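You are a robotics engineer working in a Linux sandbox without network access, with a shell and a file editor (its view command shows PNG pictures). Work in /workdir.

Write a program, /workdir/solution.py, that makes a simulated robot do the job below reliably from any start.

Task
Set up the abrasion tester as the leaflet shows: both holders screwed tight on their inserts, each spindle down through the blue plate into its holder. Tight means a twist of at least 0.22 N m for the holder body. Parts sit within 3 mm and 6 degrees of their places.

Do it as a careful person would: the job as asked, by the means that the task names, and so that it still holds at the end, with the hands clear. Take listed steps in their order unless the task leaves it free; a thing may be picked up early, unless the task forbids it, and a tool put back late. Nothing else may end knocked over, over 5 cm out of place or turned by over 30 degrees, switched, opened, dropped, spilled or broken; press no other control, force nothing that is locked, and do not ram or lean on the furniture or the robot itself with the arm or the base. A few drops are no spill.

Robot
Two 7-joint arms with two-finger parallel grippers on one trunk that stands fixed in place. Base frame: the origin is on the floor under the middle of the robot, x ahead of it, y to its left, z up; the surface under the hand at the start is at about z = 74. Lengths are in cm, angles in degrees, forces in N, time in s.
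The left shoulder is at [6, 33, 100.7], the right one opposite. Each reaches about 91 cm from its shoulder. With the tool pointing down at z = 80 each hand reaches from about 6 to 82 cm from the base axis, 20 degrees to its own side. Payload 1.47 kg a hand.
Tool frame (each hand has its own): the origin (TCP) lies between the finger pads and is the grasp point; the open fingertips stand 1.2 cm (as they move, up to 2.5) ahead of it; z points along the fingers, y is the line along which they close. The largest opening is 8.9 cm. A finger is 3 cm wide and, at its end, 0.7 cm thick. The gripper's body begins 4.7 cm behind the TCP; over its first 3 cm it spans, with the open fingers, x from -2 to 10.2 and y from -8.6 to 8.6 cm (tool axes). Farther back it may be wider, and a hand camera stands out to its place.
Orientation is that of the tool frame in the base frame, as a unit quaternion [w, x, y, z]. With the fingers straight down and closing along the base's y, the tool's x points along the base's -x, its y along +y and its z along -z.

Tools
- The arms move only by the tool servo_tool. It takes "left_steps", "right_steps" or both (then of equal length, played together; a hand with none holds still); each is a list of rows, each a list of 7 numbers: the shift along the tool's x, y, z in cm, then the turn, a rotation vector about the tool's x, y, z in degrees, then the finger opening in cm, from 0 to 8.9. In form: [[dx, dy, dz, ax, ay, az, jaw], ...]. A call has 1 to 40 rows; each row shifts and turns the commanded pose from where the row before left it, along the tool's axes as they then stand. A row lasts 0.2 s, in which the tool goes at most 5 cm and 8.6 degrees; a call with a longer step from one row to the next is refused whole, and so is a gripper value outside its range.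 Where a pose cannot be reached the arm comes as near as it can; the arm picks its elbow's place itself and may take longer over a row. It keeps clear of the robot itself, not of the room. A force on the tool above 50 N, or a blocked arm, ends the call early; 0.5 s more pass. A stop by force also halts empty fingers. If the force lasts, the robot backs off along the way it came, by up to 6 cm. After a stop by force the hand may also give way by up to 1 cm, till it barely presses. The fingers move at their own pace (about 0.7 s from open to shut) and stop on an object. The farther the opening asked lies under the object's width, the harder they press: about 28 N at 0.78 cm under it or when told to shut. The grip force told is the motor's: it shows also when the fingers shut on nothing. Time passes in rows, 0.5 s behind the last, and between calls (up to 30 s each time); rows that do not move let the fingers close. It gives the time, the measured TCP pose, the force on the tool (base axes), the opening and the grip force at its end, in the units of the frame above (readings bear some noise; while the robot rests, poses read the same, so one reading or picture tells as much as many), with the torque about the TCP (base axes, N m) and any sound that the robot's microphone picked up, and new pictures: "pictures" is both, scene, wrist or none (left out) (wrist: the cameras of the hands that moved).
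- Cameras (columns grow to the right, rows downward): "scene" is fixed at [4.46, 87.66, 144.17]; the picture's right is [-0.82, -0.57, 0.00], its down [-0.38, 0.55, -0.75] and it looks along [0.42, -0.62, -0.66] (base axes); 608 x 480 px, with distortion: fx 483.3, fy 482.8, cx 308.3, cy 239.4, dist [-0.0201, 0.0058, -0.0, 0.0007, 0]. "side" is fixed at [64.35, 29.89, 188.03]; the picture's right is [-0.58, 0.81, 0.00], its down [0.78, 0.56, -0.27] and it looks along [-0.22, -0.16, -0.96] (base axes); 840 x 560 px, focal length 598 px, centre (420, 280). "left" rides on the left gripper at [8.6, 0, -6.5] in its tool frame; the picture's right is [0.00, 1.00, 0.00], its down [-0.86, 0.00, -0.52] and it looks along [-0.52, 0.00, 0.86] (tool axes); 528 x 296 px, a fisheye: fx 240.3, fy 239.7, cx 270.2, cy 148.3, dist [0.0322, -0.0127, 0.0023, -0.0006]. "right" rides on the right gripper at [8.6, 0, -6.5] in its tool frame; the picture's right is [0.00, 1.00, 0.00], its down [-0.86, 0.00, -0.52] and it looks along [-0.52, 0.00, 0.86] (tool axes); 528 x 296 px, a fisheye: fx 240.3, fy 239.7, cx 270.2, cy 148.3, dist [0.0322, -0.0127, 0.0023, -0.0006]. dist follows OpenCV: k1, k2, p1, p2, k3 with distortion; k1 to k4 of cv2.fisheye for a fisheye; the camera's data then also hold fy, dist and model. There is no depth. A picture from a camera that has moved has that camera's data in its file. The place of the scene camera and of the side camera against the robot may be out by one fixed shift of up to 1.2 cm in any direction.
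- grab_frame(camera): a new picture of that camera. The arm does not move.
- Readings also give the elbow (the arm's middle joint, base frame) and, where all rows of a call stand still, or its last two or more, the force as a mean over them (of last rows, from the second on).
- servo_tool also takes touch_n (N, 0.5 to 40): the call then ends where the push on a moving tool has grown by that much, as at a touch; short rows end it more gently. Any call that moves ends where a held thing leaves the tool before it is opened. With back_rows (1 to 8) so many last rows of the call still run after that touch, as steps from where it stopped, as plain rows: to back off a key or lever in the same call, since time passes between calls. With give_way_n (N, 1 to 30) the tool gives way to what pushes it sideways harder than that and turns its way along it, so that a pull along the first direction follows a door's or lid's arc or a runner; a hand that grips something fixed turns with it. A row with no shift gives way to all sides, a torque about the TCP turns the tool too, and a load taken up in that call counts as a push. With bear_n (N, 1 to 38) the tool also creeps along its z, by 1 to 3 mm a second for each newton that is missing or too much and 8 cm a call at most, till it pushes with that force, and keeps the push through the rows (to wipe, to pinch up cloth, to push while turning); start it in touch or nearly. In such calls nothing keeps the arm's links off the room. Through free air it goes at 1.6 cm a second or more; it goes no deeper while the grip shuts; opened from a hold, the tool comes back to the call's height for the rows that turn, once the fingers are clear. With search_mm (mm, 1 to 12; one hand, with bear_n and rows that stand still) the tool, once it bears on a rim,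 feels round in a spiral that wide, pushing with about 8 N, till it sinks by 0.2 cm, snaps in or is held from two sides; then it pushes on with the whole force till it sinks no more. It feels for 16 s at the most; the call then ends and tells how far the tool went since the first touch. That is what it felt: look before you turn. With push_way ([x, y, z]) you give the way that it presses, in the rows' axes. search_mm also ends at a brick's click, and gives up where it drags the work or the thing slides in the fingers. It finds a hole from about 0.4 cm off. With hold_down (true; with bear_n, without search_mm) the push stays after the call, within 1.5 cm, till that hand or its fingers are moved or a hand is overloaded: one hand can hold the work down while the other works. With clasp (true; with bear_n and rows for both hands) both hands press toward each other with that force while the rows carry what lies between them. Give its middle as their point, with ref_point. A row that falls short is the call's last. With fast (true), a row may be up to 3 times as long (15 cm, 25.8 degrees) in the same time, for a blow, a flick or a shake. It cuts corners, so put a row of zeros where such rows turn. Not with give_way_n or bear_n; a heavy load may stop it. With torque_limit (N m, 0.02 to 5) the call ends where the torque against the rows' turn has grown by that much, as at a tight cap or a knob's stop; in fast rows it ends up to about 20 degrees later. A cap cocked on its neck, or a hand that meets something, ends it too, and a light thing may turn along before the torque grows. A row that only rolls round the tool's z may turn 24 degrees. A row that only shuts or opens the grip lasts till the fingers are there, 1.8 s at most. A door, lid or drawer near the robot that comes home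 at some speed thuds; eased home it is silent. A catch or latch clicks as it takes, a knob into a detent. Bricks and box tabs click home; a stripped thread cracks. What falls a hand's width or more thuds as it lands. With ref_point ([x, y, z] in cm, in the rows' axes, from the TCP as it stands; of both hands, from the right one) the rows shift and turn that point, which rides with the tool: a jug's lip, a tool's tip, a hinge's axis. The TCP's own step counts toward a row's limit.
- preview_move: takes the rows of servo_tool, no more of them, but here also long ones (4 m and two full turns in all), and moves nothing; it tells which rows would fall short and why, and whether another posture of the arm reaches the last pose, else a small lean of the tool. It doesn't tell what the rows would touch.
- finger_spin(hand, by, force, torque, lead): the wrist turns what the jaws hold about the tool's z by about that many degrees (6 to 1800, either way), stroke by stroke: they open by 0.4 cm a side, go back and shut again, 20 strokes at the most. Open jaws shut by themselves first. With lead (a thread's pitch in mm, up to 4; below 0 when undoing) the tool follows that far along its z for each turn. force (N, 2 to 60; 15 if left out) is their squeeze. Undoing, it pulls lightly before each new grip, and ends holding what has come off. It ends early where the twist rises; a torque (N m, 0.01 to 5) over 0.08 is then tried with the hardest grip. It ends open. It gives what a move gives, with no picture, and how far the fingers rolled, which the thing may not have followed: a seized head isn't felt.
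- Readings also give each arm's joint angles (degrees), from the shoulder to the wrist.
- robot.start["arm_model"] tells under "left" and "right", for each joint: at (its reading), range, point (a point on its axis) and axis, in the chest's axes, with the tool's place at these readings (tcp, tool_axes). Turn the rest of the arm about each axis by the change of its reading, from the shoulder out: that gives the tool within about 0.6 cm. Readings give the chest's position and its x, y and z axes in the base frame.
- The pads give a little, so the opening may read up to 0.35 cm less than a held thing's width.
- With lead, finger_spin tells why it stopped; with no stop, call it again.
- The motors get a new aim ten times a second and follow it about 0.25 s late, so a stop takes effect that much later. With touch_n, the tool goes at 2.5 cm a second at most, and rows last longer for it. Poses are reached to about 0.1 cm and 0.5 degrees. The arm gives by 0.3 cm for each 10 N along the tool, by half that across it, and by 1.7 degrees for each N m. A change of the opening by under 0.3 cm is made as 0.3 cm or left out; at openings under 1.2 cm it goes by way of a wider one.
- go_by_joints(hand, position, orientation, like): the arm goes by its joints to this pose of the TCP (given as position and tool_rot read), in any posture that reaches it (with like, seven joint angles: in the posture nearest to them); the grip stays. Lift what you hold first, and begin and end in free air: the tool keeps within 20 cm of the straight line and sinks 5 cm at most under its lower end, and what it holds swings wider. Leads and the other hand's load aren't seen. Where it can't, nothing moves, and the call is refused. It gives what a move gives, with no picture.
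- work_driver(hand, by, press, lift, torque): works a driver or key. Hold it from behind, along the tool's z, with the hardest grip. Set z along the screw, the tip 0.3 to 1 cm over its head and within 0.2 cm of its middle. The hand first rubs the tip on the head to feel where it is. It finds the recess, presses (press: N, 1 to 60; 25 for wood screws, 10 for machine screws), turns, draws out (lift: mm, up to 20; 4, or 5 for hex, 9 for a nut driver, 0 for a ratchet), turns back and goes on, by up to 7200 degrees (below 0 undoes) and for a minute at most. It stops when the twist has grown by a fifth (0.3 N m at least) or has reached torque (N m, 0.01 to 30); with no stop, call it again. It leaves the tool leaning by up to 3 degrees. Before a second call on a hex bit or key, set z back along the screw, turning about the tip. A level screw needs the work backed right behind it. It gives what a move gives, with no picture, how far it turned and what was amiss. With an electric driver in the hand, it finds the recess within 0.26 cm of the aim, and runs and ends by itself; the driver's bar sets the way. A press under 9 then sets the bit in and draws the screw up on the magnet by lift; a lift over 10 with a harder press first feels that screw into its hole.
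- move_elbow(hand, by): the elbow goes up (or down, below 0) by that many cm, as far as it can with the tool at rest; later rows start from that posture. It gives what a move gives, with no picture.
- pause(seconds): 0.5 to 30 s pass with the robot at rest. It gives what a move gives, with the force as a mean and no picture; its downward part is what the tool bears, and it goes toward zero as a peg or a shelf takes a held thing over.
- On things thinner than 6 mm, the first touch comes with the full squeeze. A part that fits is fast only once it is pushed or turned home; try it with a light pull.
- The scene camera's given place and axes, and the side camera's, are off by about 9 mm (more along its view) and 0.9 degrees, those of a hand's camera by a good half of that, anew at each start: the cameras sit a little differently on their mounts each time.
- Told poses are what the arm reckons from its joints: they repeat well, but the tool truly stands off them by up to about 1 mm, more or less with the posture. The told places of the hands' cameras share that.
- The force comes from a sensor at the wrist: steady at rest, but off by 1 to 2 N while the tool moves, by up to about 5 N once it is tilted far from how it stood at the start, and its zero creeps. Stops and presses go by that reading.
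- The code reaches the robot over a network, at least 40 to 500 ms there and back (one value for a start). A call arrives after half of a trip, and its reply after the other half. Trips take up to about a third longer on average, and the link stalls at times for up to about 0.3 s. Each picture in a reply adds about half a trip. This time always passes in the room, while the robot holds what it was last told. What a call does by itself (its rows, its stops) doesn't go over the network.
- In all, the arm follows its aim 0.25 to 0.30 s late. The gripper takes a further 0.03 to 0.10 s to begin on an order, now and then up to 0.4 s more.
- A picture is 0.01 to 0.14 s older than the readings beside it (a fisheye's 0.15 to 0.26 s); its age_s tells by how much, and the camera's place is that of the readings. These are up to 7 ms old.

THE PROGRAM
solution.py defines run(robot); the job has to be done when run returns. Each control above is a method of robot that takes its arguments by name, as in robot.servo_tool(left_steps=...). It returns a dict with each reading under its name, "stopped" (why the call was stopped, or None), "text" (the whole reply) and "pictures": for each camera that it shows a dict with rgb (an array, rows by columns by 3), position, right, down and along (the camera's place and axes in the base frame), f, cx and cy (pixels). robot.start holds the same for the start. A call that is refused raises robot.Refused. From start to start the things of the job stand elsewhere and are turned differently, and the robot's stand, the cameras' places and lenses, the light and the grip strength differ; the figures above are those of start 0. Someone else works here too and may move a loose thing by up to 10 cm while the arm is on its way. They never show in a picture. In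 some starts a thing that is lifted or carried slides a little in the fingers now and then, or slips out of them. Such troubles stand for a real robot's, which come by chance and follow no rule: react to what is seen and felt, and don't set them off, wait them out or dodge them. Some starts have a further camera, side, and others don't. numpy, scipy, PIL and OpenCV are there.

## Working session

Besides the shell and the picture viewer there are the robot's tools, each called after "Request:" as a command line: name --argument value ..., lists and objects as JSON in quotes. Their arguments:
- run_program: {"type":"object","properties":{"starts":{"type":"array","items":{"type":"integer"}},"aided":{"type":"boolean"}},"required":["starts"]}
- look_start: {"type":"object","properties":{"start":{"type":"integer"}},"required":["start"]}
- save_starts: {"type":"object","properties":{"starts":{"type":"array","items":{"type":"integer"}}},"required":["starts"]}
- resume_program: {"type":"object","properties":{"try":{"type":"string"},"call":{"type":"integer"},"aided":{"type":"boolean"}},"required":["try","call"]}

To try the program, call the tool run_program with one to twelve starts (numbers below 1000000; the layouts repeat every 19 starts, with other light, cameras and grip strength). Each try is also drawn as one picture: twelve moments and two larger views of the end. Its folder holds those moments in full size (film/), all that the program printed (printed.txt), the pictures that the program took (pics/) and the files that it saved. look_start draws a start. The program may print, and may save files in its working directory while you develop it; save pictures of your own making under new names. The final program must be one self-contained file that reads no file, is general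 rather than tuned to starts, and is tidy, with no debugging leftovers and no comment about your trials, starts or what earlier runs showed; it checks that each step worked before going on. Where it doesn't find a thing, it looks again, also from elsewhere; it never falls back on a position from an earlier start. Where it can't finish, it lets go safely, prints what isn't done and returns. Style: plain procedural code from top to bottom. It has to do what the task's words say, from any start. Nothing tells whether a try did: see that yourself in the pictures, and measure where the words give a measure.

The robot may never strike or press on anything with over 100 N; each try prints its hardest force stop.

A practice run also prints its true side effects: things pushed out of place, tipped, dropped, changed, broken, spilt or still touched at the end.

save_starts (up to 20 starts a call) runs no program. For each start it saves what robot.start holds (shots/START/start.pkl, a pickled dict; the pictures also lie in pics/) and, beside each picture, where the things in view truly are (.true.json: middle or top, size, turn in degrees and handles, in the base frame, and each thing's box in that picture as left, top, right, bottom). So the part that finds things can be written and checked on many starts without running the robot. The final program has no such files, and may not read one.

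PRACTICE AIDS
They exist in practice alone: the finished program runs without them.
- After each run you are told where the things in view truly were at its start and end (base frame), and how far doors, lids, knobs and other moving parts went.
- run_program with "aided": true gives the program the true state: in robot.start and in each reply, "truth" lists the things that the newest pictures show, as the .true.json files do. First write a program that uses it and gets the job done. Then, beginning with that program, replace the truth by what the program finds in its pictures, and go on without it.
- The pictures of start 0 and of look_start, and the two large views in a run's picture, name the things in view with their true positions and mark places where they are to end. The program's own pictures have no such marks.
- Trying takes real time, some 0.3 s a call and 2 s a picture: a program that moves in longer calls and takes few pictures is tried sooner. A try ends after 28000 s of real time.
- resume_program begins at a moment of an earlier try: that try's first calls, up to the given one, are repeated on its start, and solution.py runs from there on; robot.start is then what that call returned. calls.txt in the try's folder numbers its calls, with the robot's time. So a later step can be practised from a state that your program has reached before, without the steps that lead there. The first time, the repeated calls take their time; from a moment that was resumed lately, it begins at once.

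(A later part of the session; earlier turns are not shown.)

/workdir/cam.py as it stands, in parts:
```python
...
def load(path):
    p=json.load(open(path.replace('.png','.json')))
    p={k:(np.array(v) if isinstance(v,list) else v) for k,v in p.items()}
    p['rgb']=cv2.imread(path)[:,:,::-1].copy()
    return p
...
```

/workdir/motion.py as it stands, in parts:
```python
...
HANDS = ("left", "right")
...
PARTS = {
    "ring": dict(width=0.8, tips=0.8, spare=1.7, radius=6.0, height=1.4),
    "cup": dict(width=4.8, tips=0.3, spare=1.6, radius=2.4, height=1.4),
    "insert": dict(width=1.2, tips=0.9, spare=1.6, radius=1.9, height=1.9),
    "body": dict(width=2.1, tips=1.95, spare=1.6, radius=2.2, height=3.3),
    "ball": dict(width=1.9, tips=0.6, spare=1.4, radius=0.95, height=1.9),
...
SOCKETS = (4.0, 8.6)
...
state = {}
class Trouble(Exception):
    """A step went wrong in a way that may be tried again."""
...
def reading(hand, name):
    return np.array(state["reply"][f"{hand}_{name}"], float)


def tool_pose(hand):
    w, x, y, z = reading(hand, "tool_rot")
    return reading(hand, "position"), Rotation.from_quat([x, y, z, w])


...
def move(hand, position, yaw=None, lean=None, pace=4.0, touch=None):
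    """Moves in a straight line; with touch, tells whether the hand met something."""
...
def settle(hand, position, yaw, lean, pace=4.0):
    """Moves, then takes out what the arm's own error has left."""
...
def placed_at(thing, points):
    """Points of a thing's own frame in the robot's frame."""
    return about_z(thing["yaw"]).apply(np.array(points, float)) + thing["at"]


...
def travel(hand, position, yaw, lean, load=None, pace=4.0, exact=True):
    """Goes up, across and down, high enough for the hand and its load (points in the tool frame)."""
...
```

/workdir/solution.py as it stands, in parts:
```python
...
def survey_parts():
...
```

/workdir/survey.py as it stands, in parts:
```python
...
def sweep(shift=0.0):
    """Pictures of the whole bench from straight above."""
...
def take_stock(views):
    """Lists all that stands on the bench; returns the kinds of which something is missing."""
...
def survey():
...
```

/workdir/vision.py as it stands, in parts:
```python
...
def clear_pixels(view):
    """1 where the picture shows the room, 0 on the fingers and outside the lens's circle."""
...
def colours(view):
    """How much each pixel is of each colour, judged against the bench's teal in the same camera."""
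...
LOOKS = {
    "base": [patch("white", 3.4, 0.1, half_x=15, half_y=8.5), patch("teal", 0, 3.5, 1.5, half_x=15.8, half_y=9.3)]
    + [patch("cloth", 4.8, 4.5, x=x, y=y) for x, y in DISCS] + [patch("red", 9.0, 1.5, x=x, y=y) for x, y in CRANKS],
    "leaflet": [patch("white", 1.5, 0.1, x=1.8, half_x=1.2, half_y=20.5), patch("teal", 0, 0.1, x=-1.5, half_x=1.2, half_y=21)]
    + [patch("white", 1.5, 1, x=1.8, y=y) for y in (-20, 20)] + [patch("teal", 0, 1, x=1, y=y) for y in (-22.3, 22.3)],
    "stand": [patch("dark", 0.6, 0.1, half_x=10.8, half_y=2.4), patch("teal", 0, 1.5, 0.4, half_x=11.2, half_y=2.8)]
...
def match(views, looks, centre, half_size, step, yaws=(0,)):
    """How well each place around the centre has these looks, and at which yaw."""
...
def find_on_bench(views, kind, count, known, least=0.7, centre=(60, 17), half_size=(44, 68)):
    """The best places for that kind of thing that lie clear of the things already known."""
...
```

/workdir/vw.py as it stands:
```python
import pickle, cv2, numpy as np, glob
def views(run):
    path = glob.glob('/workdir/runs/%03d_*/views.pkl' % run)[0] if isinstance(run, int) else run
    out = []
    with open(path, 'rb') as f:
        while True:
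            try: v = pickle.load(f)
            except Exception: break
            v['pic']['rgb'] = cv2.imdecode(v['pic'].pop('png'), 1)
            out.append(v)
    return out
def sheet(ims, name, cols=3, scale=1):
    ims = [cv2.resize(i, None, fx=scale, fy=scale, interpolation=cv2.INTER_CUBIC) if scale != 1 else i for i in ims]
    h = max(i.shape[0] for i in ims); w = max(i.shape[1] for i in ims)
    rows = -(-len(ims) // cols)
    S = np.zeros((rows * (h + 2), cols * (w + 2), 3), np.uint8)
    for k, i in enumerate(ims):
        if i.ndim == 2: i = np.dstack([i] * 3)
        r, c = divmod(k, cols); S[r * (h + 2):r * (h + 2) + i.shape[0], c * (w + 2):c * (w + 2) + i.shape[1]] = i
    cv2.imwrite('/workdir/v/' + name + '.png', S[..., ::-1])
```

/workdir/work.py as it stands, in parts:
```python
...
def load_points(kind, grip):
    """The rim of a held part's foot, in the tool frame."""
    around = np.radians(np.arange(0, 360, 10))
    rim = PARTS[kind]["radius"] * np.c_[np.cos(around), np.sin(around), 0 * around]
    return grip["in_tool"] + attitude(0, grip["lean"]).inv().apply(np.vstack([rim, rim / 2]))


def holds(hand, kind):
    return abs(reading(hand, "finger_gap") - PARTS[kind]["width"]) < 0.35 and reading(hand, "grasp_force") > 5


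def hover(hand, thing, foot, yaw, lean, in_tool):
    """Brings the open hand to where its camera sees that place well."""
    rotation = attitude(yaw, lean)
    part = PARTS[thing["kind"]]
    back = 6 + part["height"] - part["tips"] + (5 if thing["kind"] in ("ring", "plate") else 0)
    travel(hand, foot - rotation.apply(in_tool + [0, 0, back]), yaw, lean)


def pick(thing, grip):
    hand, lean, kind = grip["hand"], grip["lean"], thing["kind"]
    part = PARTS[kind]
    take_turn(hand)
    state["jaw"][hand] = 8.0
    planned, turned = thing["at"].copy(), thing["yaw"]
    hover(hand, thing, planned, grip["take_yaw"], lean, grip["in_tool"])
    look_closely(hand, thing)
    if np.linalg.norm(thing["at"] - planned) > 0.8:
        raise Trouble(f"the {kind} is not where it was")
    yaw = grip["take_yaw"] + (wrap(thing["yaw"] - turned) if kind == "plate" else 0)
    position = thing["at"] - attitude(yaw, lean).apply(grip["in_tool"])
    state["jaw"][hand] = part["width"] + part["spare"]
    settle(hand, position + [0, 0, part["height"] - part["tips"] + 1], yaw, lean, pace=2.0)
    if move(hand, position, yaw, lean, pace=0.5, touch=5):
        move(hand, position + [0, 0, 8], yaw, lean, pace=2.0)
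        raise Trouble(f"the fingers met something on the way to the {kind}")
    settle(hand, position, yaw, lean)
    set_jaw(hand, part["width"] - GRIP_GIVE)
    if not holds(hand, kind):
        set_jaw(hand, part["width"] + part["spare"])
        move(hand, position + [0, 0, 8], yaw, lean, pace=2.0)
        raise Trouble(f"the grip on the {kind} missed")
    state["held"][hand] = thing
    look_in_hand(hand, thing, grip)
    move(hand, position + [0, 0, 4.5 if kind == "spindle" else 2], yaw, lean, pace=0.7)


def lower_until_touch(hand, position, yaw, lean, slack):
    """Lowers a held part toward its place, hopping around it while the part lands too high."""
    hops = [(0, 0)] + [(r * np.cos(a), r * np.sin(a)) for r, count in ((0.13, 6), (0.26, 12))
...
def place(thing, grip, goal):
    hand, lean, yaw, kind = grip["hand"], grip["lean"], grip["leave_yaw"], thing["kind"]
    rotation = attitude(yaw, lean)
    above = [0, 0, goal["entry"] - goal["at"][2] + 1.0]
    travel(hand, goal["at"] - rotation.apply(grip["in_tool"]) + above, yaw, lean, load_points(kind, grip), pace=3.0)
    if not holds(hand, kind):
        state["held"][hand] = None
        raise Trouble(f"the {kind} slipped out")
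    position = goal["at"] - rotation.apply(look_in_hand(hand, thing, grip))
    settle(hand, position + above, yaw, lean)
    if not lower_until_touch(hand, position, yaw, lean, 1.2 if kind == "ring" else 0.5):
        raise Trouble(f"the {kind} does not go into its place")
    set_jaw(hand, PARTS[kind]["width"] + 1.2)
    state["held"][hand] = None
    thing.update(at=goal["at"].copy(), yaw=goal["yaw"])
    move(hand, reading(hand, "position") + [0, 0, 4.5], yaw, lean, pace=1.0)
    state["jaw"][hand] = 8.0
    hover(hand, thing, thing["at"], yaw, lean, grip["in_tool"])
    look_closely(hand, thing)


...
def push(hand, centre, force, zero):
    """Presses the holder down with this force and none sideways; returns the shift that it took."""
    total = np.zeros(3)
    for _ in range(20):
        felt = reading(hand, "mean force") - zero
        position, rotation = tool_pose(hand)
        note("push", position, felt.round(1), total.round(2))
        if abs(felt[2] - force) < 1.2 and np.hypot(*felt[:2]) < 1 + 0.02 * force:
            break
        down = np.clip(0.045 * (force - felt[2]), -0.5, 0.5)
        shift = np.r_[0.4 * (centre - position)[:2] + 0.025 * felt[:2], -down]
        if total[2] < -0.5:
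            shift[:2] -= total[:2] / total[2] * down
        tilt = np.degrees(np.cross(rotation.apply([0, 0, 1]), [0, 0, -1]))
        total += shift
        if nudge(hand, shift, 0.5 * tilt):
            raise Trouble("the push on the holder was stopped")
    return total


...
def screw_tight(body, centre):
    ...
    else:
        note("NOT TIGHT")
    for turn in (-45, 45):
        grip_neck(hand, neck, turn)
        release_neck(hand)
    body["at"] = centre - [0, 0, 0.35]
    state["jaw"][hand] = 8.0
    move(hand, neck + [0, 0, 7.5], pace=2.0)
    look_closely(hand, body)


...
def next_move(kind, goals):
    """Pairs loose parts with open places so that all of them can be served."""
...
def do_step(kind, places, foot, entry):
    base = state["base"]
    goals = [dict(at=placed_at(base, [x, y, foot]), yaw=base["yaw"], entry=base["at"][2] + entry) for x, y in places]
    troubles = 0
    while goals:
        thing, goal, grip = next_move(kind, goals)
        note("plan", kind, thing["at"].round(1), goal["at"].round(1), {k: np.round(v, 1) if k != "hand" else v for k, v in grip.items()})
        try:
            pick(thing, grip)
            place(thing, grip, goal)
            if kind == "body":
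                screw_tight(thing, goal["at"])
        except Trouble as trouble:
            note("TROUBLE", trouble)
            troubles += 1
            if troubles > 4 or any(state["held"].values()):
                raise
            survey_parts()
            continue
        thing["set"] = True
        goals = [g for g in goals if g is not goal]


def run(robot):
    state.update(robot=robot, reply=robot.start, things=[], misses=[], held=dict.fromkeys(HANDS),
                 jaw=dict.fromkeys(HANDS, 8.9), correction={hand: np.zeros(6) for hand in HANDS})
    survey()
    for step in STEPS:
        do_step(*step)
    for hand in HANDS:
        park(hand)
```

```bash
cd /workdir && cat > aided.py <<'EOF'


import pickle, sys
LOG = {}
NAMES = {'clamp ring': 'ring', 'specimen cup': 'cup', 'pressing insert': 'insert', 'holder body': 'body', 'steel ball': 'ball',
         'guide plate': 'plate', 'spindle': 'spindle', 'loading weight': 'weight', 'abrasion tester base': 'base', 'spindle stand': 'stand', 'leaflet': 'leaflet'}
np.set_printoptions(precision=2, suppress=True, linewidth=200, legacy='1.25')
def note(*a):
    if 'out' not in LOG: LOG['out'] = open('out.txt', 'w', buffering=1)
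    print('%.0f' % state['reply']['time'], *a, file=LOG['out'])
def look(hand, tag='survey', **more):
    r = state['robot'].grab_frame(camera=hand)
    if 'f' not in LOG: LOG['f'] = open('views.pkl', 'wb')
    p = dict(r['pictures'][hand]); p['png'] = cv2.imencode('.png', p.pop('rgb'))[1]
    pos, rot = tool_pose(hand)
    pickle.dump(dict(tag=tag, hand=hand, pic=p, truth=r.get('truth'), pos=pos, quat=rot.as_quat(), gap=float(reading(hand, 'finger_gap')), time=state['reply']['time'], joints=reading(hand, 'joint angles'), **more), LOG['f']); LOG['f'].flush()
    view = {key: np.array(value) if isinstance(value, list) else value for key, value in r["pictures"][hand].items()}
    view.update(hand=hand, tool=tool_pose(hand), gap=float(reading(hand, "finger_gap")), truth=r.get('truth'))
    view["clear"] = clear_pixels(view)
    if hand in state["bench tint"]:
        view["colours"] = colours(view)
    T = r.get('truth') or []
    old = LOG.get('T')
    if old and [t['name'] for t in old] == [t['name'] for t in T]:
        held = [h['kind'] for h in state['held'].values() if h] + [more.get('kind')] * (tag != 'close')
        for a, b in zip(old, T):
            if np.linalg.norm(np.subtract(a['centre'], b['centre'])) > .18 and NAMES[a['name']] not in held: note('MOVED', tag, a['name'], a['centre'], b['centre'], b['tilt'])
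    LOG['T'] = T
    return view
def conv(t):
    return dict(kind=NAMES[t['name']], at=np.array([*t['centre'][:2], t['foot_top_z'][0]], float), yaw=float(t['yaw']), tilt=t['tilt'])
def nearest(T, kind, at):
    c = [t for t in map(conv, T) if t['kind'] == kind]
    return min(c, key=lambda t: np.linalg.norm(t['at'] - at)) if c else None
def look_closely(hand, thing, tag='close'):
    view = look(hand, tag, kind=thing['kind'], at=thing['at'].copy(), yaw=thing['yaw'])
    t = nearest(view['truth'], thing['kind'], thing['at'])
    if thing['kind'] == 'body' and np.linalg.norm(t['at'] - thing['at']) > 1:
        if tag != 'close': return
        F = find_on_bench([view], 'body', 1, [], 0.6, thing['at'][:2], (2, 2))
        if not F: raise Trouble('body not seen')
        g, s, y = match([view], LOOKS['body'], F[0]['at'], (.5, .5), .05)
        t = dict(at=g[s > s.max() - .004].mean(0), yaw=0, tilt=0)
    note(tag, thing['kind'], (t['at'] - thing['at']).round(2), t['tilt'])
    if t['tilt'] > 10: raise Trouble('tilted')
    if abs(t['at'][2] - thing['at'][2]) < .25: t['at'][2] = thing['at'][2]
    thing.update(at=t['at'], yaw=t['yaw'])
def look_in_hand(hand, thing, grip, tag='held'):
    p, r = tool_pose(hand); at = p + r.apply(grip['in_tool'])
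    T = look(hand, tag, kind=thing['kind'], in_tool=grip['in_tool'], lean=grip['lean'])['truth']
    t = min([t for t in T if NAMES[t['name']] == thing['kind']], key=lambda t: np.linalg.norm(t['centre'] - at))
    foot = np.array(t['centre']) - [0, 0, PARTS[thing['kind']]['height'] / 2]
    note(tag, thing['kind'], r.inv().apply(foot - at).round(2), 'tilt', t['tilt'], 'gap', reading(hand, 'finger_gap'), reading(hand, 'grasp_force'))
    return r.inv().apply(foot - p) if np.linalg.norm(foot - at) < 2 else grip['in_tool']
def watch(hand, tag):
    if tag == 'stroke': return
    T = state['robot'].grab_frame(camera=hand)['truth']; p = reading(hand, 'position')
    s = [(t['name'][-4:], t['centre'], t['yaw']) for t in T if np.hypot(*(np.array(t['centre']) - p)[:2]) < 3 and t['name'][-3:] in ('cup', 'ody')]
    note('watch', tag, s, (s[0][2] - s[1][2] + 180) % 360 - 180 if len(s) == 2 else '')
EOF
python - <<'EOF'
s=open('/workdir/work.py').read()
s=s.replace('''    move(hand, position + [0, 0, 4.5 if kind == "spindle" else 2], yaw, lean, pace=0.7)
''','''    move(hand, position + [0, 0, 4.5 if kind == "spindle" else 2], yaw, lean, pace=0.7)
    if kind == "spindle":
        state["emptied"].append(min(SOCKETS, key=lambda x: np.linalg.norm(placed_at([t for t in state["things"] if t["kind"] == "stand"][0], [x, 0, 0]) - thing["at"])))
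    look_in_hand(hand, thing, grip, "lifted")
''')
s=s.replace('''    travel(hand, goal["at"] - rotation.apply(grip["in_tool"]) + above, yaw, lean, load_points(kind, grip), pace=3.0)
    if not holds(hand, kind):
''','''    travel(hand, goal["at"] - rotation.apply(grip["in_tool"]) + above + [0, 0, 5], yaw, lean, load_points(kind, grip), pace=3.0)
    look_in_hand(hand, thing, grip, "high")
    if holds(hand, kind):
        settle(hand, goal["at"] - rotation.apply(grip["in_tool"]) + above, yaw, lean, pace=1.5)
    if not holds(hand, kind):
''')
s=s.replace('''    hover(hand, thing, thing["at"], yaw, lean, grip["in_tool"])
    look_closely(hand, thing)
''','''    hover(hand, thing, thing["at"], yaw, lean, grip["in_tool"])
    look_closely(hand, thing, "placed")
''').replace("look_closely(hand, body)",'look_closely(hand, body, "screwed")')
s=s.replace('''    settle(hand, position + [0, 0, part["height"] - part["tips"] + 1], yaw, lean, pace=2.0)
''','''    settle(hand, position + [0, 0, part["height"] - part["tips"] + 1], yaw, lean, pace=2.0)
    look(hand, "near", kind=kind, at=thing["at"].copy(), yaw=thing["yaw"])
''')
s=s.replace("            survey_parts()\n","            note('missing', take_stock(sweep()))\n")
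s=s.replace('''        thing, goal, grip = next_move(kind, goals)
''','''        if not [t for t in state["things"] if t["kind"] == kind and not t.get("set")]:
            note("NONE LEFT", kind)
            return
        thing, goal, grip = next_move(kind, goals)
        if np.isinf(grip["cost"]):
            note("NO GRIP", kind)
            return
''')
s=s.replace('''correction={hand: np.zeros(6) for hand in HANDS})''','''correction={hand: np.zeros(6) for hand in HANDS}, emptied=[])
    state["bench tint"] = {}
    cv2.setNumThreads(1)''')
s=s.replace('''        note("push", position, felt.round(1), total.round(2))\n''','')
s=s.replace('''    return total
''','''    note("push", _, position, felt.round(1), total.round(2))
    return total
''')
open('/workdir/work.py','w').write(s)
EOF
cat > build.sh <<'EOF'
cd /workdir; cat motion.py vision.py survey.py work.py $1 > solution.py; python -m pyflakes solution.py 2>/dev/null | head; python -c "import solution"
EOF
sh build.sh aided.py
cat > fake.py <<'EOF'
# a kinematic stand-in for the robot that replays recorded survey pictures, to catch plain errors
import pickle, numpy as np, sys, importlib, os
from scipy.spatial.transform import Rotation
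from vw import views
class Fake:
    class Refused(Exception): pass
    def __init__(s, layout, f):
        s.start = pickle.load(open(f'/workdir/shots/{layout}/start.pkl', 'rb')); s.r = {k: v for k, v in s.start.items() if k != 'pictures'}
        s.V = views(f); s.n = 0
    def servo_tool(s, left_steps=None, right_steps=None, **o):
        for h, rows in (('left', left_steps), ('right', right_steps)):
            if not rows: continue
            p = np.array(s.r[h + '_position']); w, x, y, z = s.r[h + '_tool_rot']; R = Rotation.from_quat([x, y, z, w])
            for r in rows:
                assert np.linalg.norm(r[:3]) <= 5 and (np.linalg.norm(r[3:6]) <= 8.6 or (abs(r[5]) <= 24 and not any(r[3:5]))), r
                p = p + R.apply(r[:3]); R = R * Rotation.from_rotvec(r[3:6], degrees=True)
            x, y, z, w = R.as_quat(); s.r[h + '_position'] = p.tolist(); s.r[h + '_tool_rot'] = [w, x, y, z]; s.r[h + '_finger_gap'] = r[6]
            s.r[h + '_joint angles'] = [0] * 7
        s.r['time'] += .2 * len(rows or left_steps) + .5
        return dict(s.r, stopped=None)
    def grab_frame(s, camera):
        v = [v for v in s.V if v['hand'] == camera and not v.get('used')][0]; v['used'] = 1
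        return dict(pictures={camera: v['pic']}, truth=v['truth'])
if __name__ == '__main__':
    import solution; os.chdir('/tmp'); solution.run(Fake(0, '/workdir/runs/023_start19/views.pkl'))
EOF
/usr/bin/time -v python fake.py 2>&1 | grep -v "^\s" | tail -5; cat /tmp/out.txt | cut -c1-400
```

```text
bash: line 242: /usr/bin/time: No such file or directorycat: /tmp/out.txt: No such file or directory
```

```bash
cd /workdir && time python fake.py 2>&1 | tail -5; cat /tmp/out.txt | cut -c1-400
```

```text
    r = state['robot'].grab_frame(camera=hand)
  File "/workdir/fake.py", line 22, in grab_frame
    v = [v for v in s.V if v['hand'] == camera and not v.get('used')][0]; v['used'] = 1
        ~~~~~~~~~~~~~~~~~~~~~~~~~~~~~~~~~~~~~~~~~~~~~~~~~~~~~~~~~~~~~^^^
IndexError: list index out of range
102 calibrated 0.6941436020858404 {'left': array([ 0.18, -0.01,  0.48,  0.19, -0.34, -0.52]), 'right': array([0.38, 0.26, 0.05, 0.09, 0.4 , 0.1 ])} {'kind': 'base', 'at': array([54.66, 18.56, 74.  ]), 'yaw': 184.19840828106376, 'score': 0.7800244}
102 missing []
102 plan ring [43. 41. 74.] [46.7 20.  77.4] {'cost': 0.0, 'hand': 'left', 'lean': 0, 'in_tool': array([0. , 5.6, 3.3]), 'take_yaw': 20, 'leave_yaw': 350}
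real	0m29.993s
user	0m31.151s
sys	0m0.374s
```

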